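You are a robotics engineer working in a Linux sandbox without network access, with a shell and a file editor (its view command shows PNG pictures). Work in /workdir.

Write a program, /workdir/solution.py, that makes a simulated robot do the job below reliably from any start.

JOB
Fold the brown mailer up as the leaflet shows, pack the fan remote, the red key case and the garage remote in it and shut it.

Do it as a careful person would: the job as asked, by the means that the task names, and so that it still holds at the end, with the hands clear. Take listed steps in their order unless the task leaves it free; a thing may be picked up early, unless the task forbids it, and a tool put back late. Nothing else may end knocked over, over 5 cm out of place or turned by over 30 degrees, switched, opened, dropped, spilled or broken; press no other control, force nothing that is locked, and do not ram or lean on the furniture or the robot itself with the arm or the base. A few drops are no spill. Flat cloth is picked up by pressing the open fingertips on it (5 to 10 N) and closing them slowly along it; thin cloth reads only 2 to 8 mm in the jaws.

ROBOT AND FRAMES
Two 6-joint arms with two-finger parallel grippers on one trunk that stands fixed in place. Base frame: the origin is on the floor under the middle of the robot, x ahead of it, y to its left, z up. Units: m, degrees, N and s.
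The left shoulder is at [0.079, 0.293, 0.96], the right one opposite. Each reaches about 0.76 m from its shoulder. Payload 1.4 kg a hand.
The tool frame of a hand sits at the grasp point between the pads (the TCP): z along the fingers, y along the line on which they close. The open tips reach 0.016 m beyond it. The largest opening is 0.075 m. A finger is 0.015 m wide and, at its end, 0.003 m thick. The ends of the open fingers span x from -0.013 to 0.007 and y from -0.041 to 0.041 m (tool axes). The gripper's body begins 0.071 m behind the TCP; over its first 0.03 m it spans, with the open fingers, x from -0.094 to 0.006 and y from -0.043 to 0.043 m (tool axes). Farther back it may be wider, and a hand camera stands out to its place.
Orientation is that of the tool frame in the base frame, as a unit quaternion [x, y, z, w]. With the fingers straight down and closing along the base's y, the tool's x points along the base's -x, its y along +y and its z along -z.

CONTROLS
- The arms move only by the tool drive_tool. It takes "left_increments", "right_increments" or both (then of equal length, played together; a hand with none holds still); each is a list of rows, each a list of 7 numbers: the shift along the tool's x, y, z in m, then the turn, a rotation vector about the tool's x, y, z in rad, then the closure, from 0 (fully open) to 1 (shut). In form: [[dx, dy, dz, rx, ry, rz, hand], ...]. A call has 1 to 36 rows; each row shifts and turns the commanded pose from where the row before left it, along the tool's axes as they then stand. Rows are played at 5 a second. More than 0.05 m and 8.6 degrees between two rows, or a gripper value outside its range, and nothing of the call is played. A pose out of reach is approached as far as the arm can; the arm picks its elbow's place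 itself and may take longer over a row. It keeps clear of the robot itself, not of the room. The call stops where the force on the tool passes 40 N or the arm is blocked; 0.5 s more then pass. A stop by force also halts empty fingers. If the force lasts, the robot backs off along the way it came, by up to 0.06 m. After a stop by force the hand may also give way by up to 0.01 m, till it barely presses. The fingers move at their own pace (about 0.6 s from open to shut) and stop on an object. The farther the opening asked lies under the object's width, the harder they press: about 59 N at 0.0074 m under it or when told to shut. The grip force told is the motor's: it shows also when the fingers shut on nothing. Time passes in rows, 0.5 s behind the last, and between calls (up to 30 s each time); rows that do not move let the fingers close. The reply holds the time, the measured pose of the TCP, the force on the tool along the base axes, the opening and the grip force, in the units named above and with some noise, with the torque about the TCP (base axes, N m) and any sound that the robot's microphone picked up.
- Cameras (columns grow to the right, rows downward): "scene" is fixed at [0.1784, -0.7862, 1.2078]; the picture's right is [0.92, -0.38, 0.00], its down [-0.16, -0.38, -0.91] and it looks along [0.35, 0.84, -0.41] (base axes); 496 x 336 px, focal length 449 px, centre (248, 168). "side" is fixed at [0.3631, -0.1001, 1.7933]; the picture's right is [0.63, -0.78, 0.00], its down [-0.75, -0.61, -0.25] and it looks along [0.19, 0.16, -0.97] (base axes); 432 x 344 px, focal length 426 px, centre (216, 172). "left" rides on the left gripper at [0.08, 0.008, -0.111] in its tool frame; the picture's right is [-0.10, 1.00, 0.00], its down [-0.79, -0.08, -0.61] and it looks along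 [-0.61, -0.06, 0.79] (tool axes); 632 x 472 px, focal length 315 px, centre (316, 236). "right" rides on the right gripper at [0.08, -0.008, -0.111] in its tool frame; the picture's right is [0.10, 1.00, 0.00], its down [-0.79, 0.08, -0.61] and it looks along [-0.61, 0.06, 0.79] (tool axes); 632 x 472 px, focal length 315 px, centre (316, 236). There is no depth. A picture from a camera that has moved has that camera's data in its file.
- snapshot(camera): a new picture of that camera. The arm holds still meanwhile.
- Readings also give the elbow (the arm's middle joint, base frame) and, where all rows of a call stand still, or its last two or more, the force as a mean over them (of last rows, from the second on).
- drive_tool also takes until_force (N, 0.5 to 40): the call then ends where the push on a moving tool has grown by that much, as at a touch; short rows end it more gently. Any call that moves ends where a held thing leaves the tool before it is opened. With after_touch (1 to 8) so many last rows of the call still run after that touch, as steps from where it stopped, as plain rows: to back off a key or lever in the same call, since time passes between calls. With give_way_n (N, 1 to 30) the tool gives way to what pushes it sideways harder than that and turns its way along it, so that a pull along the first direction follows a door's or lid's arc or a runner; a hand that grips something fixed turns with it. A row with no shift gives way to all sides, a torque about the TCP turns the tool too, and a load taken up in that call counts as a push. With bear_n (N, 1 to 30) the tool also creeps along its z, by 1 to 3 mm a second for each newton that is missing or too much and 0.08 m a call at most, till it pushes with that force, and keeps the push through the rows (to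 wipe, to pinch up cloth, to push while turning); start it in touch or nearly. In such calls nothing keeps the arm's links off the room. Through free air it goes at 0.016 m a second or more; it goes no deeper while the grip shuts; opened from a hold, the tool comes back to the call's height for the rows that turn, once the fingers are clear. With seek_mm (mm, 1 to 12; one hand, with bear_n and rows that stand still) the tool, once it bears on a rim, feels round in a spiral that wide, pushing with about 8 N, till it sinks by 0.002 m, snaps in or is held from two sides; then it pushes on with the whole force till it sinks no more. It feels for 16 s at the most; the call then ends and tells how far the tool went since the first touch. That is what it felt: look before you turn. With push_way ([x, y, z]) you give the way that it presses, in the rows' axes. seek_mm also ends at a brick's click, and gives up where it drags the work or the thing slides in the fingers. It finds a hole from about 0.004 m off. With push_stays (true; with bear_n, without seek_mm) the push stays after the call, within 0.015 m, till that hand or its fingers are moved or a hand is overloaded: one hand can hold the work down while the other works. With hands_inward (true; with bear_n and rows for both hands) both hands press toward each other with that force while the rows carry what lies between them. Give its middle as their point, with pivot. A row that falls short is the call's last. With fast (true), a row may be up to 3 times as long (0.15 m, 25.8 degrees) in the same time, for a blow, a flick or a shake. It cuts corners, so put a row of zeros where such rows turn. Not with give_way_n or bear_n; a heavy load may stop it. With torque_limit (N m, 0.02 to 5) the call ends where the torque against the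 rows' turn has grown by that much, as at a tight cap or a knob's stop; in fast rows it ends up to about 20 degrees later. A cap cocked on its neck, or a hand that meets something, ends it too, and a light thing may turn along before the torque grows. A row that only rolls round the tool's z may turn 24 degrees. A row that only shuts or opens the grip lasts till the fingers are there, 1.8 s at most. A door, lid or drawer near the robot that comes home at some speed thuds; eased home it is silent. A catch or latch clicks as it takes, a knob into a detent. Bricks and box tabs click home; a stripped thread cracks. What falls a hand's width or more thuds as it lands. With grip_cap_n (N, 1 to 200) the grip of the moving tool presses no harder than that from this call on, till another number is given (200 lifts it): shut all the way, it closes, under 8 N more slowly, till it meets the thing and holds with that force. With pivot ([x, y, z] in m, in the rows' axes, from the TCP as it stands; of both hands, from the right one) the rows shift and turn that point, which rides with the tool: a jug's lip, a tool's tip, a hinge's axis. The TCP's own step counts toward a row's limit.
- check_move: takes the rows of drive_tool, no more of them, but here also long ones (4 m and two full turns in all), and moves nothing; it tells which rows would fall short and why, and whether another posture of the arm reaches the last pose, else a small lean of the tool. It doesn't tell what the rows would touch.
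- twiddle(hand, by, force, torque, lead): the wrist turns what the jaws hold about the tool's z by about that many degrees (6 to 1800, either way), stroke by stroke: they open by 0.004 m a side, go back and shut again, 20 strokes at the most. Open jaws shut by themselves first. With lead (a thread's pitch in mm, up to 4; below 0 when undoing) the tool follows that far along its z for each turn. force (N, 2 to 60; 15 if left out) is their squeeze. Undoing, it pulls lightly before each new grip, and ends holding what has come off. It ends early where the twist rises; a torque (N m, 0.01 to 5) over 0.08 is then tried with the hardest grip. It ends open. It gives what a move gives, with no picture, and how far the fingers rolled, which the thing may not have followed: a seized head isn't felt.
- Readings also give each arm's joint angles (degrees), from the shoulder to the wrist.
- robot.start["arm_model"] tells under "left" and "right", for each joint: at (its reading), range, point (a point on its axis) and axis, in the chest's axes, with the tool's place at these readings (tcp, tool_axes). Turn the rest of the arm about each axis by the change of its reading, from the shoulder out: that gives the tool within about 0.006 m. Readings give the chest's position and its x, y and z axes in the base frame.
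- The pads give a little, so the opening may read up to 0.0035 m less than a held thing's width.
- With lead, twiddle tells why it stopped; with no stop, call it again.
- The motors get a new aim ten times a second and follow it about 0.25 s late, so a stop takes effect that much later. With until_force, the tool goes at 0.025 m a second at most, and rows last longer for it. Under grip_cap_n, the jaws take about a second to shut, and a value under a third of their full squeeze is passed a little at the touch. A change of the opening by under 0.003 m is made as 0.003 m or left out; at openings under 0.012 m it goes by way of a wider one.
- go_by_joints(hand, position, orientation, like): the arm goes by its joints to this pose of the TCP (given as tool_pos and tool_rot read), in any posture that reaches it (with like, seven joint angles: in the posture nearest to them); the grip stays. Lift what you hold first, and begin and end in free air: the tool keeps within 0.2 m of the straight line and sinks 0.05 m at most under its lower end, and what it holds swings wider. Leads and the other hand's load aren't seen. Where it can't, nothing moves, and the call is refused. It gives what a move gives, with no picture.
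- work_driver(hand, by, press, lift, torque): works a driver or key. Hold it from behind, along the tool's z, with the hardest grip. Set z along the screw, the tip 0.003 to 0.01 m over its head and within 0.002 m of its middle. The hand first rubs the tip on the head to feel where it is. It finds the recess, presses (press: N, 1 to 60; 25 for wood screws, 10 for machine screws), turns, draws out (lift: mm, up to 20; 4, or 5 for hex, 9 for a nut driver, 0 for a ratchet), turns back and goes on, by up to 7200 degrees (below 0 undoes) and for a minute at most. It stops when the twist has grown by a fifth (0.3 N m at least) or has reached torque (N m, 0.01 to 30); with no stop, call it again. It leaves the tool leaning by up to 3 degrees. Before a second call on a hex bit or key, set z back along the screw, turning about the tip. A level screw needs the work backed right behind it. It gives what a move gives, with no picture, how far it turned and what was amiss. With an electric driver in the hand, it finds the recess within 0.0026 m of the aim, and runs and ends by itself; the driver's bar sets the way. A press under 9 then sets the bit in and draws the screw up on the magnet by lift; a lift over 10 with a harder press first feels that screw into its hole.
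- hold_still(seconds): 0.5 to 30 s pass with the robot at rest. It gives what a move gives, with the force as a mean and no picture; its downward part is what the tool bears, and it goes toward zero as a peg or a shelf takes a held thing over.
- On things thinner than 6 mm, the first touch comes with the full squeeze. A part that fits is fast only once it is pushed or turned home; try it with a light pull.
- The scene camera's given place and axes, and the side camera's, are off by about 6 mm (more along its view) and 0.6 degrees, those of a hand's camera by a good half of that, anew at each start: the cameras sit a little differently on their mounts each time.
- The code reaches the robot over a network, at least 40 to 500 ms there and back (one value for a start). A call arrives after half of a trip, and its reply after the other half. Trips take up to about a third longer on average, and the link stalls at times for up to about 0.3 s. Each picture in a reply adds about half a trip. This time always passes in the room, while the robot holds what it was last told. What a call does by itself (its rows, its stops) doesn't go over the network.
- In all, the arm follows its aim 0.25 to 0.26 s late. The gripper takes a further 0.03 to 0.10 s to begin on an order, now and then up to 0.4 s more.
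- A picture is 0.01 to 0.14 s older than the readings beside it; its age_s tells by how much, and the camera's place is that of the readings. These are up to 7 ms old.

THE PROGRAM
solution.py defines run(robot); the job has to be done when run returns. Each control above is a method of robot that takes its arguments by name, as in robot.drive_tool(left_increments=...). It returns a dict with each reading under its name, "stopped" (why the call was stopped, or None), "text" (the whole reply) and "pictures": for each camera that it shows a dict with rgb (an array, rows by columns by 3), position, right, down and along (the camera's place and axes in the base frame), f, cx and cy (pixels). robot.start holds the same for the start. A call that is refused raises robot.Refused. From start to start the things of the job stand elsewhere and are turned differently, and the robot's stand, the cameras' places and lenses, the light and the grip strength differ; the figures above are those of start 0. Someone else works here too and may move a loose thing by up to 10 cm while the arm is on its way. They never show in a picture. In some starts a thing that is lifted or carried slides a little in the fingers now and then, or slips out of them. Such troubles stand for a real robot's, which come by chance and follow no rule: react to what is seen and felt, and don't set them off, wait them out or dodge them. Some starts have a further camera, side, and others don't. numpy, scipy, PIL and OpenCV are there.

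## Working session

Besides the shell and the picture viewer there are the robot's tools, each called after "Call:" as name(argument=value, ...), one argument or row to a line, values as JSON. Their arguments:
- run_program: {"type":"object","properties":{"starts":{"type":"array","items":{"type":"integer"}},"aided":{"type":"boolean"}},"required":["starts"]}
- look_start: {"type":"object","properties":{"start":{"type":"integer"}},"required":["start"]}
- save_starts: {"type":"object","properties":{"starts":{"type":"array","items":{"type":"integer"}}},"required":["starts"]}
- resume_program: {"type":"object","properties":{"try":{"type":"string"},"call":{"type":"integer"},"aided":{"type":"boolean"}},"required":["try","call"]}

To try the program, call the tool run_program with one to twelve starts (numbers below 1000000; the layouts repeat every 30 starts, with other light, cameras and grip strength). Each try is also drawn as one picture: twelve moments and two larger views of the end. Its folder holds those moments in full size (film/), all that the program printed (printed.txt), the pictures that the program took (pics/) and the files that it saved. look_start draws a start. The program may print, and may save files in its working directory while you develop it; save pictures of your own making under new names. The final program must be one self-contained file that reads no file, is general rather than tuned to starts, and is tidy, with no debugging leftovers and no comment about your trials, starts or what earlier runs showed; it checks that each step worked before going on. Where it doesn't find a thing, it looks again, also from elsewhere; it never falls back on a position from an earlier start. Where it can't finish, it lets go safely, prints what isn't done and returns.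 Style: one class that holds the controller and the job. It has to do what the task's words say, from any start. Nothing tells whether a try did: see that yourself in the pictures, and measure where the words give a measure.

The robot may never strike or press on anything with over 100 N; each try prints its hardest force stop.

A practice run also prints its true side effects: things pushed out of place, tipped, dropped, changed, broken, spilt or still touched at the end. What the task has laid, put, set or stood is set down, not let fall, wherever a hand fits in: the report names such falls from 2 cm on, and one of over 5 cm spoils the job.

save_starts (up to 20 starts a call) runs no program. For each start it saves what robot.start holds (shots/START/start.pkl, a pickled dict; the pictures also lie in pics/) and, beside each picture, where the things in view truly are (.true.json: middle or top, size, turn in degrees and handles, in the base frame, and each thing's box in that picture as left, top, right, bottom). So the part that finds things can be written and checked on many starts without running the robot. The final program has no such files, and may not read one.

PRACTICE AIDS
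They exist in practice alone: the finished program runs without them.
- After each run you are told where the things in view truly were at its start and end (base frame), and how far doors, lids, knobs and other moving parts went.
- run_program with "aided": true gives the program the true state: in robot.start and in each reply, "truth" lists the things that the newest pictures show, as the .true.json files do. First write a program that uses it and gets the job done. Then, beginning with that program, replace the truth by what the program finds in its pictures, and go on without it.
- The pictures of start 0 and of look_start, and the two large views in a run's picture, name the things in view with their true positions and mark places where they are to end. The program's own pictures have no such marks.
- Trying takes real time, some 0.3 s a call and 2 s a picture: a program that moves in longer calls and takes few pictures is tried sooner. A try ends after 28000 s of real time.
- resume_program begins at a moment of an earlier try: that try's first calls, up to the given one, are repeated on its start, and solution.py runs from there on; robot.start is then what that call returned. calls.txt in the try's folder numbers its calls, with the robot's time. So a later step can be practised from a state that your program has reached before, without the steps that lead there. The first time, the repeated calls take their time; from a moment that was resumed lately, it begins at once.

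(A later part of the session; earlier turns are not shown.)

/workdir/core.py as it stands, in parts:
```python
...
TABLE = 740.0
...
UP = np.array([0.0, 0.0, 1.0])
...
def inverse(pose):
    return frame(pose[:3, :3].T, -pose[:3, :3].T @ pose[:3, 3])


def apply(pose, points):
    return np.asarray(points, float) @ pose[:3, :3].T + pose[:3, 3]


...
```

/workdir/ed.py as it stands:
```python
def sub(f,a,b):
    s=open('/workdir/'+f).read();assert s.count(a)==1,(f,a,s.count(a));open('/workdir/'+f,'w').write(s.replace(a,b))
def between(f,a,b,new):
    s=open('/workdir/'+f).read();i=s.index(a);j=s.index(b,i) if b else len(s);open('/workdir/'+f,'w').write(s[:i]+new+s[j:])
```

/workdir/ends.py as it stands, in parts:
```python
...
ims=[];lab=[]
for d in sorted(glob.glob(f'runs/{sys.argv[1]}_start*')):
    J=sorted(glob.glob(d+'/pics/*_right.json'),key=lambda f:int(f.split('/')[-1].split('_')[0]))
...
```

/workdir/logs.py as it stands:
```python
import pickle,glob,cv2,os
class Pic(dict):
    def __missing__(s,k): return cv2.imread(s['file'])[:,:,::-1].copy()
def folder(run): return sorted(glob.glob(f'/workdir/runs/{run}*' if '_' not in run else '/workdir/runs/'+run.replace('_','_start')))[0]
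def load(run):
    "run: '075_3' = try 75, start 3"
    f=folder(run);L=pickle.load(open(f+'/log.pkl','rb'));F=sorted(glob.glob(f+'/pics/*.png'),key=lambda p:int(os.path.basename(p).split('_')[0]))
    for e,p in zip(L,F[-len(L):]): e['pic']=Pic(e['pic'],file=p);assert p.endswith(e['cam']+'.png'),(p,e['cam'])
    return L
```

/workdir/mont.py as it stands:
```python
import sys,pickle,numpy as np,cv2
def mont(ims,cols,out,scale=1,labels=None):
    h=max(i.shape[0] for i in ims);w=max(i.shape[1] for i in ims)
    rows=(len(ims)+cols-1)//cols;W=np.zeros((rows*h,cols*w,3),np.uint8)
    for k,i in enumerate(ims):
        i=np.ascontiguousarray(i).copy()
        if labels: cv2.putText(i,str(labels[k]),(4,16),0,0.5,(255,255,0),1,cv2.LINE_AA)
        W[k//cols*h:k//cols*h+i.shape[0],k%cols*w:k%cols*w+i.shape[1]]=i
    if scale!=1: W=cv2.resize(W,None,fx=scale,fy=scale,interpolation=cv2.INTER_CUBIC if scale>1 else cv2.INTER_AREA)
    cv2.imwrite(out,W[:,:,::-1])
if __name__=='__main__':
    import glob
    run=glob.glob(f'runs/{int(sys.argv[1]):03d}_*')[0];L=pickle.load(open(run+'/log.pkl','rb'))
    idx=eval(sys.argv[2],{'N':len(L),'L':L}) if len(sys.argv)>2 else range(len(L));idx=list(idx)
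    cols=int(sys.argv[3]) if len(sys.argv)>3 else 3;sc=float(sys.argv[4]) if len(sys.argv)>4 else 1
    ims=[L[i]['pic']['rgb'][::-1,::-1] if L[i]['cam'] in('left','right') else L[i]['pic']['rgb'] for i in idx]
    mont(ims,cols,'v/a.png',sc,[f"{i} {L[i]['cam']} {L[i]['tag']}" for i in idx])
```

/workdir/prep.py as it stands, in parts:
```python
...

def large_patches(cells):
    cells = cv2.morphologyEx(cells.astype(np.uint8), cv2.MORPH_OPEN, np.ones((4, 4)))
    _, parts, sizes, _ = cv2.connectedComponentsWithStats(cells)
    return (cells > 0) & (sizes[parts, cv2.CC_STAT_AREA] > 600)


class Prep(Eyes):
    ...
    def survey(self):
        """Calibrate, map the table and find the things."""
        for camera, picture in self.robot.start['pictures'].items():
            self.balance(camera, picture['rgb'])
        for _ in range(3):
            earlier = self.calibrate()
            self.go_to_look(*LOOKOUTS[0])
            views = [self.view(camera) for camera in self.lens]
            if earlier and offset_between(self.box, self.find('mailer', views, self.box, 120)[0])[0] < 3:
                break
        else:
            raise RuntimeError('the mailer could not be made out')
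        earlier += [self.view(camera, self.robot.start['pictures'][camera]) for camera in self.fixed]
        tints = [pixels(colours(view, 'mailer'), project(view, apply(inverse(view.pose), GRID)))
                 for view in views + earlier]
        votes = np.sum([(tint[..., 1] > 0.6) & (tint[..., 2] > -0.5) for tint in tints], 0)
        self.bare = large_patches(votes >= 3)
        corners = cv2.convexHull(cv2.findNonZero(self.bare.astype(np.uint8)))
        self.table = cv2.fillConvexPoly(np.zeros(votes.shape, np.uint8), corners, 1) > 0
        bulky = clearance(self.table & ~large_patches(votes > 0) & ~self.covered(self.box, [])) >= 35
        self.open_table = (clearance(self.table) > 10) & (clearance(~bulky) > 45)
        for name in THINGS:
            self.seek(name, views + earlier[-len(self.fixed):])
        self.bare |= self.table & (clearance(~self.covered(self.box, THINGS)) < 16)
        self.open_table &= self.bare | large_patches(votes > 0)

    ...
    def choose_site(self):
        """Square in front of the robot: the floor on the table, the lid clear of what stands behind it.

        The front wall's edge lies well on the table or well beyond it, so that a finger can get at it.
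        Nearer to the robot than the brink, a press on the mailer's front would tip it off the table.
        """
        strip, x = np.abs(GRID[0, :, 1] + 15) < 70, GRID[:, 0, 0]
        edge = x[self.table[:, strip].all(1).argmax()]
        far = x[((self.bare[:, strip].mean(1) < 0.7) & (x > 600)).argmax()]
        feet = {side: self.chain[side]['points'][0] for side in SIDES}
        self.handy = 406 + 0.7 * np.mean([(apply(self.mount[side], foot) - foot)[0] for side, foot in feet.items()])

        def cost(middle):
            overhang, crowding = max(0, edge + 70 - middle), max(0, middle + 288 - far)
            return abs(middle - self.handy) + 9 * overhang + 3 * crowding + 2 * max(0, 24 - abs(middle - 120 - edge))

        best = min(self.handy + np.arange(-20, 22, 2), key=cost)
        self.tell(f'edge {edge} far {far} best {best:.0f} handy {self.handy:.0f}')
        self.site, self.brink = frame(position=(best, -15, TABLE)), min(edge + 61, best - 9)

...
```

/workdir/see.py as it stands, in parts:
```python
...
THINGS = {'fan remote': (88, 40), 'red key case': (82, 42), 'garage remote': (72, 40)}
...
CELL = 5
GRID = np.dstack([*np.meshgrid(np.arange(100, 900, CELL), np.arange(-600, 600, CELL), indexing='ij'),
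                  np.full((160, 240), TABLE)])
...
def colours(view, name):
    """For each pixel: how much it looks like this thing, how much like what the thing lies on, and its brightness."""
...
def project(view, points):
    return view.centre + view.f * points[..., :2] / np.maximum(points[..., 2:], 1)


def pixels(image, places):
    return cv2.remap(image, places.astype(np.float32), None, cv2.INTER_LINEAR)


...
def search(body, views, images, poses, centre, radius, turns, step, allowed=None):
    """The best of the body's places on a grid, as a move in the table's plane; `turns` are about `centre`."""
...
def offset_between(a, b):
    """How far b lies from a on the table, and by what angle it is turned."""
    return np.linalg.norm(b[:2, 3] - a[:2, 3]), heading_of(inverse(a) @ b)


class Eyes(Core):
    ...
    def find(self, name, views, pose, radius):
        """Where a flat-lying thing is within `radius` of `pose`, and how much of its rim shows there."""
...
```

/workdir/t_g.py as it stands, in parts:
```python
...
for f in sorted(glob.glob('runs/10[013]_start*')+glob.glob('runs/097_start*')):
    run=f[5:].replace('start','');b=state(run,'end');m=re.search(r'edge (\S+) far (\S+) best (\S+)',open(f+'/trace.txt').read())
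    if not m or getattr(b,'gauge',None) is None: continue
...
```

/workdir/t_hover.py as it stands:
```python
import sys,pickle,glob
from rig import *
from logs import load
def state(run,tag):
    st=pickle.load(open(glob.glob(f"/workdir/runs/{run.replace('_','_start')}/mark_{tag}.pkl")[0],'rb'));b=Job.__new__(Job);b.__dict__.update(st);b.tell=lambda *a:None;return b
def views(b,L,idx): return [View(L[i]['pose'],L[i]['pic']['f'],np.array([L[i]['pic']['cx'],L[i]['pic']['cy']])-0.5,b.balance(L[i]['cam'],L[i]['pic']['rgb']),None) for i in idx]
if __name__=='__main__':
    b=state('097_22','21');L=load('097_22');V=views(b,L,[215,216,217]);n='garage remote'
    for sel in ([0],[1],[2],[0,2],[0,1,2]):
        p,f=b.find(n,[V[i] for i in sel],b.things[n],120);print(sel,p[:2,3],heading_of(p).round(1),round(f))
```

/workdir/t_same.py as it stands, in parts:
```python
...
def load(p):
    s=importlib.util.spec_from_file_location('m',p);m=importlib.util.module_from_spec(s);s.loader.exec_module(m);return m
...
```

View /workdir/v/a.png

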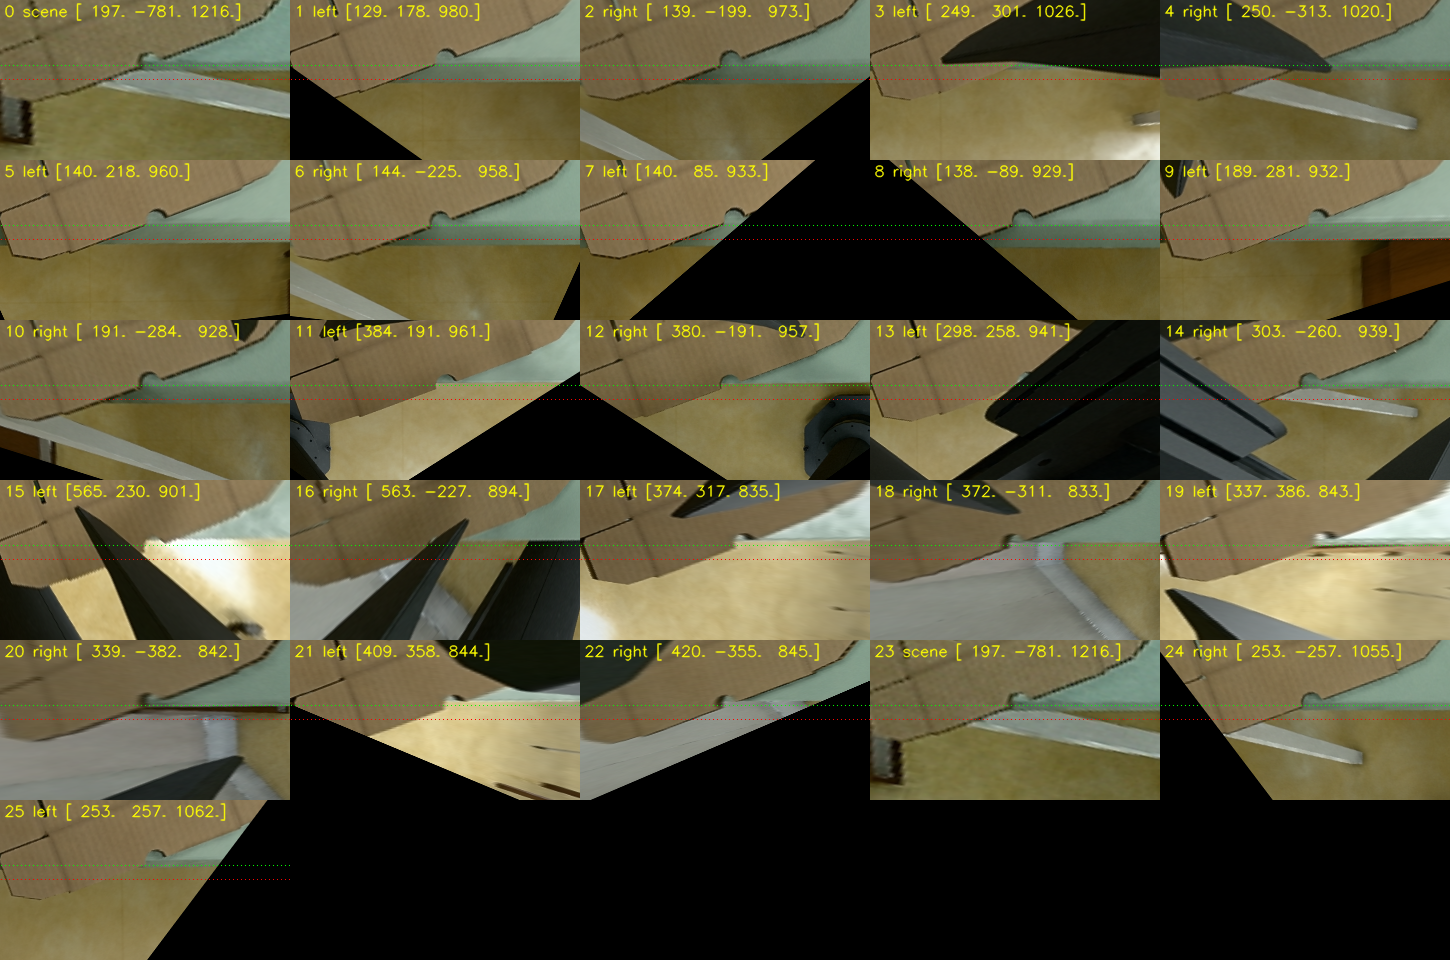

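```bash
cd /workdir && cat ed.py | head -20; python - <<'E'
from ed import *
sub('prep.py','''        tints = [pixels(colours(view, 'mailer'), project(view, apply(inverse(view.pose), GRID)))
                 for view in views + earlier]
        votes = np.sum([(tint[..., 1] > 0.6) & (tint[..., 2] > -0.5) for tint in tints], 0)
        self.bare = large_patches(votes >= 3)
        corners = cv2.convexHull(cv2.findNonZero(self.bare.astype(np.uint8)))
        self.table = cv2.fillConvexPoly(np.zeros(votes.shape, np.uint8), corners, 1) > 0
''','''        # The table's front face has its colour, too: a cell lies on the board only if its underside would as well.
        top, underside = (np.array([shows_table(view, GRID - depth * UP) for view in views + earlier])
                          for depth in (0, 20))
        votes, board = top.sum(0), large_patches((top & underside).sum(0) >= 3)
        corners = cv2.convexHull(cv2.findNonZero(board.astype(np.uint8)))
        self.table = cv2.fillConvexPoly(np.zeros(votes.shape, np.uint8), corners, 1) > 0
        self.bare = self.table & large_patches(votes >= 3)
''')
sub('prep.py','''def large_patches(cells):''','''def shows_table(view, points):
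    tint = pixels(colours(view, 'mailer'), project(view, apply(inverse(view.pose), points)))
    return (tint[..., 1] > 0.6) & (tint[..., 2] > -0.5)


def large_patches(cells):''')
E
cat > t_sv.py <<'E'
"offline: survey's map + seek on logged pictures; hover scores"
from t_hover import *
from mont import mont
from multiprocessing import Pool
import re
def one(a):
    run,noside=a;b=state(run,'01');old=dict(b.things);L=load(run);noside=noside and 'side' in b.lens;idx=[i for i,e in enumerate(L) if e['tag']=='' and not(noside and e['cam']=='side')]
    if noside: b.fixed=['scene'];b.lens.pop('side')
    nf=len(b.fixed);view=b.view;get=lambda i:view(L[i]['cam'],L[i]['pic']);rest=idx[nf+22:];log=[]
    class R: start=dict(pictures={L[i]['cam']:L[i]['pic'] for i in idx[:nf]})
    def v(c,p=None):
        if p: return view(c,p)
        if not rest: raise RuntimeError('more')
        return get(rest.pop(0))
    b.robot=R;b.view=v;b.go_to_look=lambda *a:None;b.calibrate=lambda:[get(i) for i in idx[nf:nf+22]];b.tell=lambda t,*a:log.append(t if t[:4]=='edge' else t.split()[-1])
    try: b.survey()
    except RuntimeError as e: log.append(str(e))
    b.choose_site();w=log.pop().split();g=apply(b.gauge,(350,-15,TABLE))[0]-350;e=float(w[1])-g;t=min((200,245,295,340),key=lambda v:abs(v-e))
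    m=re.search(r'edge (\S+) far (\S+) best (\S+)',open('runs/'+run.replace('_','_start')+'/trace.txt').read())
    print(run,' '.join(log),[round(offset_between(old[n],b.things[n])[0]) for n in THINGS],f'true {t} err {e-t:.0f} was {float(m[1])-g-t:.0f} far {w[3]}/{m[2]} site(true) {b.site[0,3]-g:.0f} handy {b.handy-g:.0f}',flush=True)
    return np.ascontiguousarray(np.dstack([b.bare*160+b.open_table*90,b.bare*160+b.open_table*90,b.table*120]).astype(np.uint8)[::-1,::-1])
if __name__=='__main__':
    R=[f[5:].replace('start','') for f in sorted(glob.glob(f'runs/{sys.argv[1]}_start*'))];mont(Pool(2).map(one,[(r,int(sys.argv[2])) for r in R]),7,'v/a.png',1,R)
E
time python t_sv.py '10[0136]' 0
```

```text
def sub(f,a,b):
    s=open('/workdir/'+f).read();assert s.count(a)==1,(f,a,s.count(a));open('/workdir/'+f,'w').write(s.replace(a,b))
def between(f,a,b,new):
    s=open('/workdir/'+f).read();i=s.index(a);j=s.index(b,i) if b else len(s);open('/workdir/'+f,'w').write(s[:i]+new+s[j:])
100_20 211 231 157 [2, 1, 2] true 295 err 10 was -0 far 795.0/795.0 site(true) 400 handy 410
100_10 99 187 158 [2, 1, 1] true 200 err 5 was -0 far 695.0/700.0 site(true) 404 handy 404
100_4 205 161 139 [1, 1, 1] true 295 err 11 was -4 far 810.0/820.0 site(true) 403 handy 405
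100_11 163 130 134 [3, 1, 3] true 245 err 6 was 6 far 725.0/730.0 site(true) 415 handy 415
100_6 151 159 184 [0, 1, 1] true 295 err 11 was 1 far 795.0/795.0 site(true) 403 handy 409
100_14 180 167 166 [2, 1, 1] true 295 err 9 was -6 far 805.0/805.0 site(true) 400 handy 404
100_7 145 195 123 [1, 1, 1] true 245 err 10 was 0 far 755.0/760.0 site(true) 408 handy 408
100_17 200 92 13 more [1, 1, 0] true 200 err 5 was -0 far 605.0/705.0 site(true) 383 handy 403
100_18 205 206 183 [1, 1, 3] true 295 err 8 was -7 far 810.0/805.0 site(true) 399 handy 407
100_8 229 161 149 [1, 0, 1] true 245 err 12 was -3 far 740.0/740.0 site(true) 407 handy 407
101_14 184 164 166 [2, 1, 1] true 295 err 9 was -6 far 805.0/805.0 site(true) 400 handy 404
101_24 209 183 126 [2, 0, 1] true 295 err 8 was -7 far 805.0/810.0 site(true) 398 handy 404
101_25 204 172 147 [1, 1, 1] true 295 err 11 was -4 far 805.0/810.0 site(true) 402 handy 412
101_16 125 161 147 [3, 1, 2] true 245 err 13 was 3 far 760.0/760.0 site(true) 407 handy 407
101_26 135 256 195 [1, 0, 2] true 340 err 15 was -5 far 855.0/855.0 site(true) 425 handy 405
101_19 188 117 173 [1, 1, 2] true 245 err 13 was 3 far 755.0/755.0 site(true) 408 handy 408
101_27 149 211 129 [2, 0, 2] true 245 err 8 was 3 far 740.0/745.0 site(true) 406 handy 406
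101_21 125 139 168 [0, 1, 2] true 200 err 7 was -8 far 710.0/710.0 site(true) 400 handy 400
101_28 133 173 189 [6, 1, 1] true 200 err 9 was 4 far 705.0/705.0 site(true) 411 handy 411
101_23 99 131 166 [2, 1, 0] true 200 err 9 was 4 far 695.0/700.0 site(true) 398 handy 398
101_29 162 169 123 [2, 1, 2] true 295 err 10 was -5 far 815.0/815.0 site(true) 402 handy 408
103_23 54 67 88 [0, 0, 0] true 200 err 7 was 2 far 690.0/690.0 site(true) 400 handy 400
103_26 79 154 100 [0, 83, 0] true 340 err 14 was 4 far 830.0/825.0 site(true) 425 handy 415
101_8 233 160 152 [1, 0, 1] true 245 err 12 was -8 far 735.0/740.0 site(true) 407 handy 407
103_29 56 119 89 [37, 0, 0] true 295 err 9 was 9 far 810.0/815.0 site(true) 400 handy 408
103_0 149 127 74 [85, 0, 0] true 340 err 11 was -4 far 860.0/860.0 site(true) 414 handy 394
103_6 67 88 104 [0, 85, 0] true 295 err 14 was 9 far 805.0/800.0 site(true) 405 handy 407
103_15 72 124 103 [0, 0, 0] true 245 err 10 was 10 far 770.0/770.0 site(true) 405 handy 405
103_9 more [0, 0, 0] true 295 err 8 was 8 far 815.0/815.0 site(true) 400 handy 410
103_19 94 59 105 [0, 0, 0] true 245 err 17 was 7 far 745.0/745.0 site(true) 412 handy 412
106_0 150 128 76 [0, 0, 0] true 340 err 11 was -4 far 860.0/855.0 site(true) 414 handy 394
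106_27 73 124 63 [0, 0, 0] true 245 err 9 was 9 far 725.0/725.0 site(true) 411 handy 411
106_3 73 113 79 [0, 0, 0] true 245 err 10 was 10 far 730.0/730.0 site(true) 412 handy 412
106_12 83 99 27 48 85 [1, 0, 0] true 200 err 7 was 2 far 705.0/705.0 site(true) 410 handy 410
106_30 158 103 73 [0, 0, 0] true 340 err 13 was -7 far 855.0/850.0 site(true) 416 handy 396
106_15 73 124 104 [0, 0, 0] true 245 err 10 was 10 far 770.0/770.0 site(true) 405 handy 405
106_23 55 67 87 [0, 0, 0] true 200 err 7 was 2 far 690.0/690.0 site(true) 399 handy 399
106_26 80 151 96 [0, 0, 0] true 340 err 14 was 4 far 830.0/825.0 site(true) 425 handy 415
real	1m25.711s
user	2m36.393s
sys	0m4.980s
```

```bash
cd /workdir && python - <<'E'
from ed import *
between('prep.py',"        # The table's front face has","        bulky =",'''        top, underside = (np.array([shows_table(view, GRID - depth * UP) for view in views + earlier])
                          for depth in (0, 20))
        votes = top.sum(0)
        self.bare = large_patches(votes >= 3)
        self.table = hull(self.bare)
        # The table's front face has its colour too, so that only the underside tells where the top ends.
        self.board = hull(large_patches((top & underside).sum(0) >= 3))
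''')
sub('prep.py','''def shows_table(''','''def hull(cells):
    corners = cv2.convexHull(cv2.findNonZero(cells.astype(np.uint8)))
    return cv2.fillConvexPoly(np.zeros(cells.shape, np.uint8), corners, 1) > 0


def shows_table(''')
sub('prep.py',"edge = x[self.table[:, strip].all(1).argmax()]","edge = x[self.board[:, strip].all(1).argmax()] - 2 * CELL")
E
python t_sv.py '10[03]' 0 | cut -c1-110; grep -n "seek" runs/103_start9/trace.txt | head -5; grep -h "seek" runs/100_start17/trace.txt | head
```

```text
100_17 200 92 13 more [1, 1, 0] true 200 err -5 was -0 far 605.0/705.0 site(true) 383 handy 403
100_10 99 187 158 [2, 1, 1] true 200 err -5 was -0 far 695.0/700.0 site(true) 404 handy 404
100_18 205 206 183 [1, 1, 3] true 295 err -2 was -7 far 810.0/805.0 site(true) 389 handy 407
100_11 163 130 134 [3, 1, 3] true 245 err -4 was 6 far 725.0/730.0 site(true) 415 handy 415
100_20 211 231 157 [2, 1, 2] true 295 err -0 was -0 far 795.0/795.0 site(true) 390 handy 410
100_14 180 167 166 [2, 1, 1] true 295 err -1 was -6 far 805.0/805.0 site(true) 390 handy 404
100_4 205 161 139 [1, 1, 1] true 295 err 1 was -4 far 810.0/820.0 site(true) 393 handy 405
100_8 229 161 149 [1, 0, 1] true 245 err 2 was -3 far 740.0/740.0 site(true) 407 handy 407
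100_6 151 159 184 [0, 1, 1] true 295 err 1 was 1 far 795.0/795.0 site(true) 393 handy 409
103_0 149 127 74 [85, 0, 0] true 340 err 1 was -4 far 860.0/860.0 site(true) 412 handy 394
103_15 72 124 103 [0, 0, 0] true 245 err -0 was 10 far 770.0/770.0 site(true) 405 handy 405
100_7 145 195 123 [1, 1, 1] true 245 err 0 was 0 far 755.0/760.0 site(true) 408 handy 408
103_19 94 59 105 [0, 0, 0] true 245 err 7 was 7 far 745.0/745.0 site(true) 412 handy 412
103_29 56 119 89 [37, 0, 0] true 295 err -1 was 9 far 810.0/815.0 site(true) 390 handy 408
103_23 54 67 88 [0, 0, 0] true 200 err -3 was 2 far 690.0/690.0 site(true) 400 handy 400
103_6 67 88 104 [0, 85, 0] true 295 err 4 was 9 far 805.0/800.0 site(true) 395 handy 407
103_26 79 154 100 [0, 83, 0] true 340 err 4 was 4 far 830.0/825.0 site(true) 415 handy 415
2:  38 seek fan remote [650.3 315. ] 84
3:  38 seek red key case [ 525.7 -225.8] 102
4:  38 seek garage remote [362.8 429.8] 83
  40 seek red key case [ 287.8 -438.6] 84
  40 seek fan remote [447.1 249.6] 185
  40 seek garage remote [363.7 181.2] 89multiprocessing.pool.RemoteTraceback: 
"""
Traceback (most recent call last):
  File "/workdir/t_sv.py", line 18, in one
    b.choose_site();w=log.pop().split();g=apply(b.gauge,(350,-15,TABLE))[0]-350;e=float(w[1])-g;t=min((200,245,295,340),key=lambda v:abs(v-e))
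    ~~~~~~~~~~~~~^^
  File "/workdir/prep.py", line 353, in choose_site
    edge = x[self.board[:, strip].all(1).argmax()] - 2 * CELL
             ^^^^^^^^^^
AttributeError: 'Job' object has no attribute 'board'. Did you mean: 'bare'?
"""

The above exception was the direct cause of the following exception:

Traceback (most recent call last):
  File "/workdir/t_sv.py", line 23, in <module>
    R=[f[5:].replace('start','') for f in sorted(glob.glob(f'runs/{sys.argv[1]}_start*'))];mont(Pool(2).map(one,[(r,int(sys.argv[2])) for r in R]),7,'v/a.png',1,R)
                                                                                                ~~~~~~~~~~~^^^^^^^^^^^^^^^^^^^^^^^^^^^^^^^^^^^^^^^
AttributeError: 'Job' object has no attribute 'board'
```

View /workdir/v/a.png

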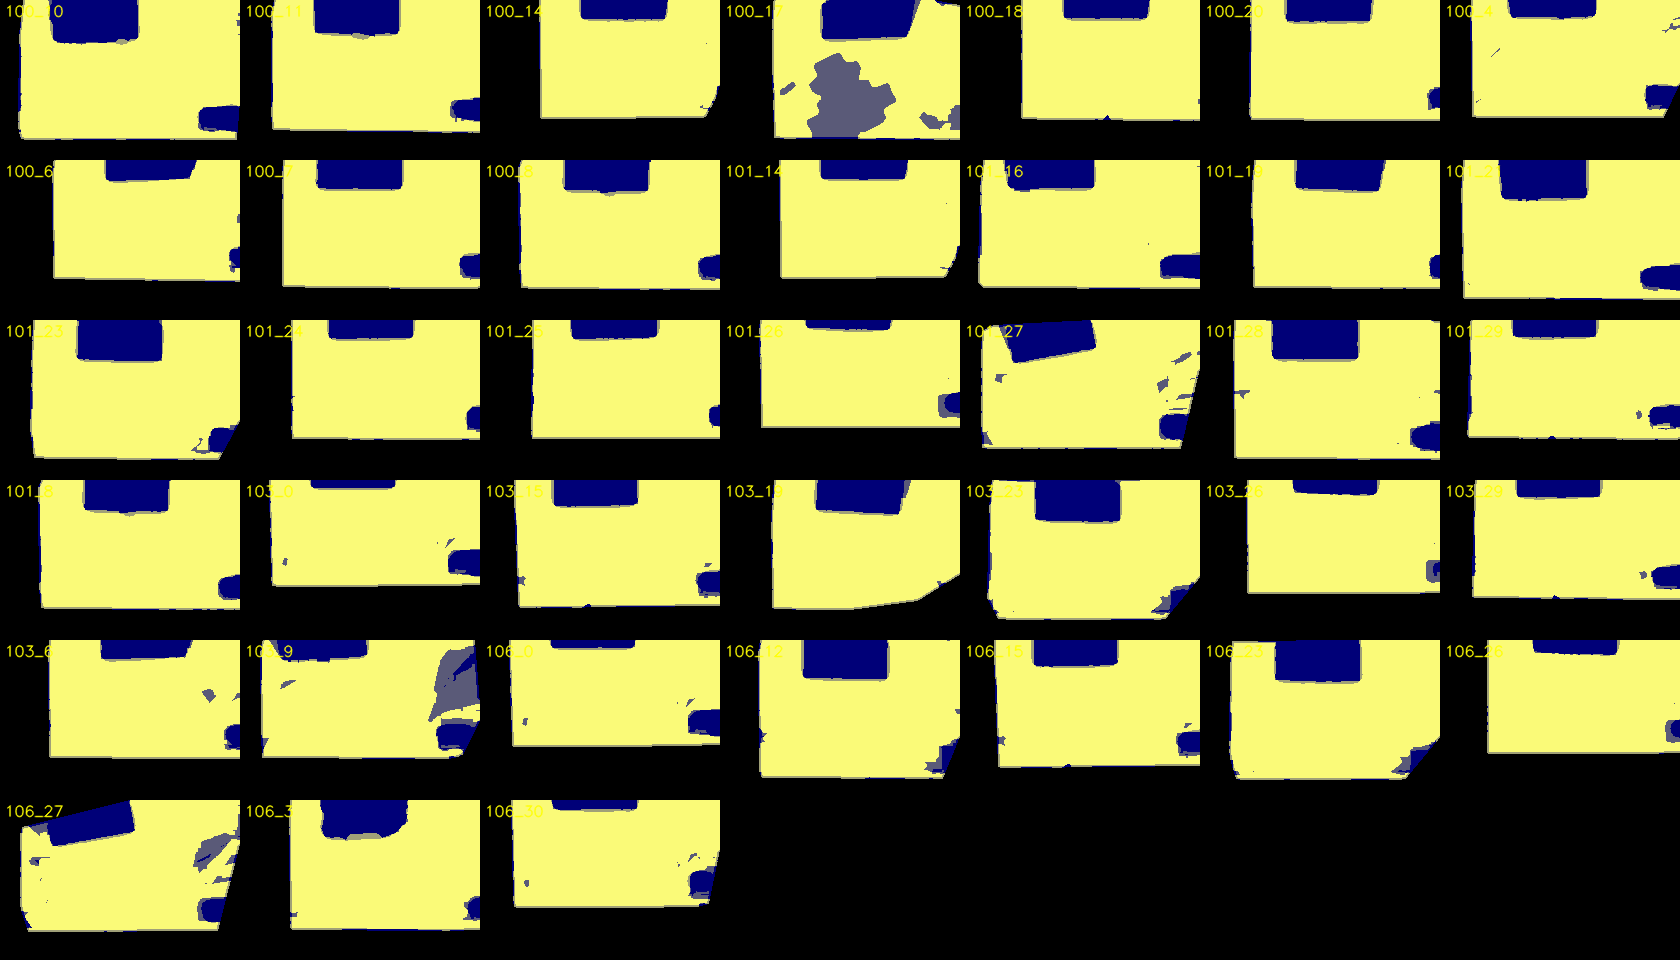

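```bash
cd /workdir && head -12 runs/100_start17/trace.txt | cut -c1-200; head -9 runs/103_start9/trace.txt | cut -c1-160; sed -n '/def find/,/def follow/p' see.py; python - <<'E'
from t_hover import *
from mont import mont
L=load('100_17');idx=[i for i,e in enumerate(L) if e['tag']==''];print(len(idx))
mont([L[i]['pic']['rgb'] for i in (1,25)],2,'v/a.png',1.5)
E
```

```text
  35 misfit {1: np.float64(0.5035443881418935), -1: np.float64(0.5432011577644663)}
  40 seek red key case [ 287.8 -438.6] 84
  40 seek fan remote [447.1 249.6] 185
  40 seek garage remote [363.7 181.2] 89
  40 edge 200.0 far 705.0 best 406
  40 box | err [0. 0.] 0.0
  40 red key case | err [-1.4 -3.1] 0.7
  40 fan remote | err [ 0.7 -0.3] -0.1
  40 garage remote | err [-1.   3.5] 0.6
== 01 put_aside fan remote call 40 t 46.1 real 59
  40 aside fan remote left [447.1 249.6] -52 -> [480. 290.] -31
  42 hover fan remote 32 3.9 0.1 | err [0.  3.5] -0.0
  34 misfit {1: np.float64(0.5283264159441041), -1: np.float64(0.5473020942243375)}
  38 seek fan remote [650.3 315. ] 84
  38 seek red key case [ 525.7 -225.8] 102
  38 seek garage remote [362.8 429.8] 83
  38 edge 305.0 far 815.0 best 400
  38 box | err [0. 0.] 0.0
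  38 fan remote | err [4.1 4.5] 1.6
  38 red key case | err [ 1.1 -1.9] -0.5
  38 garage remote | err [-2.9  1.9] 1.2
    def find(self, name, views, pose, radius):
        """Where a flat-lying thing is within `radius` of `pose`, and how much of its rim shows there."""
        body, images = SHAPES[name], [colours(view, name) for view in views]
        if name == 'mailer':
            panels = panel_poses(np.eye(4), {})
            rounds = [(radius, range(0, 360, 10), 20), (21, range(-6, 7, 2), 7)]
        else:
            panels = np.eye(4)[None]
            rounds = [(radius, range(0, 180, 20), 9, self.open_table), (12, range(-15, 16, 5), 4)]
        for grid in rounds:
            pose = search(body, views, images, pose @ panels, pose[:3, 3], *grid)[0] @ pose

        def model(x):
            return [inverse(view.pose) @ pose @ slide(x) @ panels for view in views]

        x, _, found = fit(body, views, images, model, [20, 20, 10], (12, 8, 6))
        return pose @ slide(x), found

    def follow(self, views, images, box, expected):
28
```

View /workdir/v/a.png

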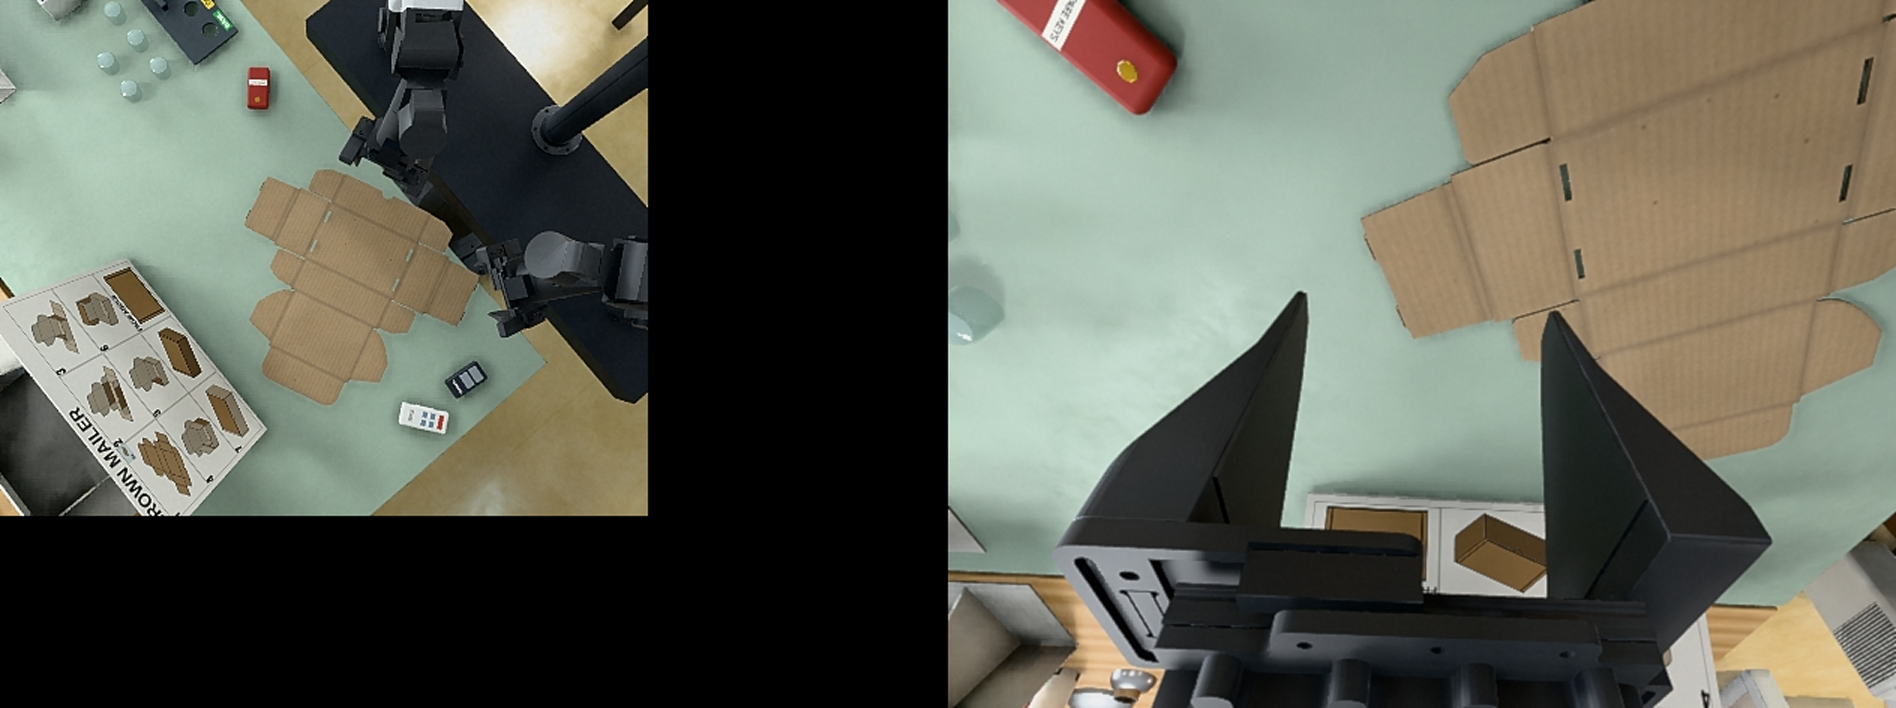

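```bash
cd /workdir && python - <<'E'
from t_hover import *
from multiprocessing import Pool
L=load('100_17')
for i in (1,26,27): print(i,L[i]['cam'],[(t['name'],t['centre']) for t in L[i]['truth'] if 'garage' in t['name']])
def one(run):
    b=state(run,'01');L=load(run);idx=[i for i,e in enumerate(L) if e['tag']==''];nf=len(b.fixed)
    if len(idx)>=2*(nf+22): return run,'redone'
    V=[b.view(L[i]['cam'],L[i]['pic']) for i in idx[nf+22:nf+22+nf+2]]
    p,f=b.find('mailer',V,b.box,120);return run,np.round(offset_between(b.box,p),1).tolist(),round(f)
R=[f[5:].replace('start','') for f in sorted(glob.glob('runs/10[0136]_start*'))]
for r in Pool(2).map(one,R): print(*r,end='; ')
E
```

```text
1 side [('garage remote', [0.341, 0.251, 0.748])]
26 left [('garage remote', [0.365, 0.183, 0.748])]
27 side [('garage remote', [0.365, 0.183, 0.748])]
100_10 [0.3, 0.0] 527; 100_11 [0.2, 0.0] 511; 100_14 [0.8, 0.1] 362; 100_17 [0.1, 0.0] 426; 100_18 [0.2, 0.0] 460; 100_20 redone; 100_4 [0.1, 0.1] 491; 100_6 [0.4, -0.1] 418; 100_7 [0.3, -0.0] 487; 100_8 [0.2, -0.1] 503; 101_14 [0.8, 0.0] 359; 101_16 [0.5, 0.0] 458; 101_19 [0.2, -0.1] 424; 101_21 [0.4, 0.0] 487; 101_23 [0.2, 0.1] 398; 101_24 [0.2, 0.0] 502; 101_25 [0.1, -0.0] 503; 101_26 [0.7, 0.1] 390; 101_27 [0.8, 0.1] 491; 101_28 [0.3, 0.0] 512; 101_29 [0.3, 0.1] 554; 101_8 [0.2, -0.0] 506; 103_0 [0.2, 0.2] 316; 103_15 [0.1, -0.1] 360; 103_19 [0.4, -0.1] 301; 103_23 [0.5, 0.1] 213; 103_26 [0.5, 0.1] 219; 103_29 [0.3, 0.2] 376; 103_6 [0.8, -0.0] 300; 103_9 [18.4, -4.2] 295; 106_0 [0.1, 0.1] 315; 106_12 [0.3, 0.0] 323; 106_15 [0.3, -0.1] 359; 106_23 [0.4, 0.1] 228; 106_26 [0.4, 0.1] 222; 106_27 [1.1, 0.1] 357; 106_3 [0.4, -0.1] 335; 106_30 [0.4, 0.0] 313; 
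```

```bash
cd /workdir && python - <<'E'
from ed import *
sub('prep.py',"max(0, edge + 70 - middle)","max(0, edge + 71 - middle)")
sub('prep.py',"min(edge + 61, best - 9)","min(edge + 63, best - 9)")
E
cat t_dry2.py; sed -n '/def within_reach/,/def note_miss/p' core.py; for p in "(410,-15,0)" "(420,-15,0)" "(420,10,0)" "(405,10,0)" "(430,-15,0)" "(420,-40,0)"; do echo "#### $p"; python t_dry2.py "$p" | grep -B1 WARN | grep -v '^--' | cut -c1-130 | awk '/^==/{s=$3" "$4} /WARN/{print s, $0}' | cut -c1-140 | head -8; done
```

```text
from rig import *
import io,contextlib
def dry_job(x0=385,y0=-15,yaw=0,mode=True,things=None):
    d=make(Job,Fake(3),dry=mode);d.site=d.box=frame(rz(yaw),(x0,y0,TABLE));d.site=d.box.copy();d.bare=(GRID[...,0]>250)&(GRID[...,0]<720)&(np.abs(GRID[...,1])<440)
    d.things=things or {'red key case':frame(rz(20),(480,-300,TABLE)),'fan remote':frame(rz(-37),(500,250,TABLE)),'garage remote':frame(rz(0),(420,350,TABLE))}
    import job;job.resting_place=lambda *a:np.array([9,0,18]);job.contents=lambda *a:d.filled
    d.handy=406;d.brink=300;d.in_the_way=lambda:[]
    d.park();return d
if __name__=='__main__':
    d=dry_job(*eval(sys.argv[1]));d.quiet=('.',);d.work()
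    def within_reach(self, side, aims, obstacle=None):
        """Whether a hand can take these aims clear of its joints' ends, the platform and the obstacle's points."""
        joints, limits = np.radians([-30 * side, 80, 70, -60, 0, 0]), self.chain[side]['range']
        for aim in aims:
            joints, miss = self.joints_for(side, aim.pose, joints)
            middles, gap = self.balls(side, joints)
            if miss > 0.5 or gap < 18 or np.minimum(joints - limits[:, 0], limits[:, 1] - joints).min() < np.radians(2):
                return False
            middles = apply(aim.pose @ inverse(self.forward(side, joints)[0]), middles)
            if obstacle is not None and (np.linalg.norm(middles[:, None] - obstacle, axis=2).min(1) - RADII).min() < 8:
                return False
        return True

    def goal_for(self, side, aim):
        """The joint angles to command for an aim, given the joints' friction and give.

        Near the robot's platform the hand is stood up a little, about its working point.
        """
        pivot = frame(position=apply(aim.pose, aim.point))
        for lean in range(30):
            pose = pivot @ frame(ry(lean)) @ inverse(pivot) @ aim.pose
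            joints = self.joints_for(side, pose, self.joints[side])[0]
            lead = np.clip(self.lead[side] + 6 * (joints - self.joints[side]), -FRICTION, FRICTION)
            tool, points, axes = self.forward(side, joints + self.offset[side])
            torque = np.cross(axes, apply(tool, aim.point) - points) @ aim.force
            goal = np.clip(joints + lead + torque / STIFFNESS, *self.chain[side]['range'].T)
            if self.balls(side, goal)[1] > 13:
                break
        self.note_miss(side, joints, self.joints_for(side, pose, joints)[1], lean)
        self.joints[side], self.lead[side], self.aim[side] = joints, lead, aim
        return goal

    def plan(self, steps):
        """The rows for these aims, and each row's aim."""
        rows, owners = {side: [] for side in steps}, []
        for index, aims in enumerate(zip(*steps.values())):
            goals = {side: self.goal_for(side, aim) for side, aim in zip(steps, aims)}
            self.note_step(goals)
            gaps = [apart(self.command[side], self.forward(side, goal)[0]) for side, goal in goals.items()]
            count = int(max(max(distance / 49, angle / 8.5) for distance, angle in gaps)) + 1
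            for side, goal in goals.items():
                rows[side] += self.rows_to(side, goal, self.aim[side].width, count)
            owners += [index] * count
        return rows, owners

    def note_miss(self, side, joints, miss, lean):
#### (410,-15,0)
#### (420,-15,0)
#### (420,10,0)
lift_back call   WARN 2 UNREACH -5 ('right', array([ 27.,  69.,  26.,  88.,  88., -65.]))
#### (405,10,0)
#### (430,-15,0)
#### (420,-40,0)
```

```bash
cd /workdir && awk '/crease_wing/{f=1} f' runs/106_start26/trace.txt | cut -c1-190 | head -70
```

```text
== 21 crease_wing 1 call 544 t 989.5 real 995
  562 . [185] bent l tip[ 39 76 125] e[-2 -2 -1] r[ 0 1 -1] F[-3 3 1] w2.5 g27 other[-3 -1 -3]: LW101  d[-1. -1.] 1 tilt 0
  567 . [186] wing 18.5: LW150  d[-0. -1.] 1 tilt 0
  575 [187] t1057 q199 [390.  -6.] -2 *LW89(+3) | err [-0.4 -1.1] -1.0
== 22 crease_wing -1 call 576 t 1061.4 real 1102
  597 . [193] bent r tip[ 43 -76 130] e[2 1 4] r[ 0 -0 0] F[-2 -4 1] w2.5 g28 other[-3 -1 -2]: RW102  d[-1.  0.] 0 tilt 0
  602 . [194] wing 21.0: RW126  d[3. 5.] 3 tilt 1
  610 [195] t1132 q234 [394.  -2.] -1 LW89 *RW74 | err [ 0.4 -0.6] -0.5
== 23 crease_wing -1 call 611 t 1136.6 real 1204
  628 . [201] wing 17.9: RW153  d[-0.  2.] 0 tilt 0
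  636 [202] t1179 q232 [393.  -1.] 0 LW89 *RW90 | err [-1.1 -0.6] 0.2
== 24 crease_flap call 637 t 1184.2 real 1259
  641 ?[205] t1187 q198 [397.  -1.] -1 LW89 RW90 | err [ 2.8 -0.7] -1.2
  660 . [208] bent r tip[ 65 -41 187] e[ 1 -1 5] r[ 1 -1 -0] F[-1 -3 3] w2.5 g28 other[-1 -2 -1]: LID-10 TF87  d[2. 1.] 1 tilt 0
  WARN 662 UNREACH -8 ('right', array([ 29.,  52.,  26.,  88.,  59., -61.]))
  666 . [209] flap 31.9: LID4 TF98  d[2. 1.] 1 tilt 0
  675 [210] t1256 q281 [394.   1.] 1 *TF58 LW88(+4) RW90 | err [-1.1  1.2] -0.3
== 25 crease_flap call 676 t 1260.8 real 1362
  WARN 690 UNREACH -8 ('right', array([ 29.,  53.,  26.,  88.,  59., -62.]))
  694 . [216] flap 25.8: TF125  d[0. 4.] 0 tilt 0
  703 [217] t1306 q260 [393.   5.] 0 *TF74 LW88(+3) RW90 | err [-0.5  0.4] -0.4
== 26 crease_flap call 704 t 1310.6 real 1419
  708 ?[220] t1314 q227 [396.   3.] -1 TF74 LW88 RW90(-4) | err [ 2.4 -1.7] -1.9
  720 . [223] flap 23.8: TF138  d[0. 2.] 0 tilt 0
  729 [224] t1352 q250 [393.   7.] -0 *TF82 LW88 RW90 | err [-0.3  0.3] -1.2
== 27 shut_lid call 730 t 1356.1 real 1470
  WARN 731 UNREACH -17 ('right', array([ 31.,  53.,  26.,  88.,  58., -63.]))
  736 . lid 12 push 2.7 w 25.2
  737 . lid 24 push 4.7 w 28.0
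  738 . lid 36 push 1.2 w 28.0
  739 . lid 48 push 0.8 w 28.0
  741 . [229] lid 58 push 0.7 w 28.0: LID67  d[24.  1.] 5 tilt 0
  743 . [230] lid 66 push 0.8 w 28.0: LID73  d[26.  1.] 5 tilt 0
  744 . lid 72 push 0.8 w 28.0
  745 . lid 72 push 0.5 w 28.0
  749 . [231] pressed r tip[-96 -44 23] e[-42 -38 -46] r[-10  9 -1] F[-0 -1 1] w50.1 g0 other[-1 -1 -3]: LID47  d[33.  2.] 6 tilt 0
  755 [232] t1398 q287 [429.  10.] 5 *LID36 *TF83 LW89 RW90 | err [ 0.1 -1.2] -0.3
== 28 shut_lid call 756 t 1403.4 real 1519
  762 . lid 36 push -0.4 w 27.7
  763 . lid 48 push 0.0 w 27.7
  765 . [237] lid 58 push 0.2 w 27.4: LID65 TF89  d[10.  1.] 2 tilt 0
  767 . [238] lid 66 push 0.5 w 27.7: LID71 TF89  d[10.  1.] 2 tilt 0
  768 . lid 72 push 0.7 w 27.7
  769 . lid 72 push 0.8 w 27.7
  773 . [239] pressed r tip[-53 -6 68] e[ 2 -0 -1] r[-1 -0 -0] F[-1 -1 17] w50.1 g0 other[-0 1 -1]: LID87 TF39  d[13.  1.] 2 tilt 0
  779 [240] t1441 q303 [440.  11.] 7 *LID54 *TF61 LW89 RW90 | err [-1.2 -1.2] 0.2
== 29 shut_lid call 780 t 1447.0 real 1564
  WARN 781 UNREACH -5 ('right', array([ 14.,  42.,  45.,  88.,  56., -81.]))
  787 . [245] lid 58 push 0.1 w 28.0: LID65 TF78  d[15.  3.] 1 tilt 0
  789 . [246] lid 66 push 0.4 w 28.0: LID71 TF78  d[15.  3.] 1 tilt 0
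  790 . lid 72 push 0.4 w 28.0
  791 . lid 72 push 0.2 w 28.0
  795 . [247] pressed r tip[-57 -8 65] e[-3 -3 -4] r[-1 1 -0] F[-0 -1 22] w50.1 g0 other[-0 1 -0]: LID88 TF29  d[15.  3.] 1 tilt 0
  801 [248] t1482 q302 [454.  15.] 8 *LID55 *TF51 LW89 RW90 | err [-0.9 -1. ] -0.1
== 30 shut_lid call 802 t 1488.4 real 1605
  WARN 803 UNREACH -7 ('right', array([ 14.,  45.,  40.,  88.,  56., -81.]))
  809 . [253] lid 58 push -0.0 w 27.2: LID66 TF67  d[18.  1.] -1 tilt 0
  811 . [254] lid 66 push 0.2 w 27.2: LID73 TF68  d[18.  1.] -1 tilt 0
  812 . lid 72 push 0.3 w 27.2
  813 . lid 72 push 0.2 w 27.2
  817 . [255] pressed r tip[-58 -7 65] e[-3 -2 -4] r[-1 1 -0] F[-1 -1 22] w50.1 g0 other[ 1 -0 -3]: LID88 TF26  d[18.  1.] -1 tilt 0
  823 [256] t1524 q309 [471.  17.] 7 *LID55 *TF48 LW89 RW90 | err [-0.3 -1.2] -0.3
== 31 shut_lid call 824 t 1530.0 real 1645
  WARN 825 UNREACH -9 ('right', array([ 14.,  48.,  35.,  88.,  56., -79.]))
  831 . [261] lid 58 push -0.1 w 26.6: LID66 TF66  d[17.  4.] 1 tilt 0
  833 . [262] lid 66 push 0.0 w 26.6: LID73 TF66  d[17.  4.] 1 tilt 0
  834 . lid 72 push 0.2 w 26.6
  835 . lid 72 push 0.1 w 26.6
  839 . [263] pressed r tip[-58 -8 65] e[-4 -2 -4] r[-1 1 -0] F[-2 -0 22] w49.6 g0 other[-1 1 -3]: LID88 TF24  d[19.  3.] 1 tilt 0
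  845 [264] t1565 q292 [489.  21.] 8 *LID55 *TF46 LW89 RW90 | err [-0.6 -1.5] -0.3
```

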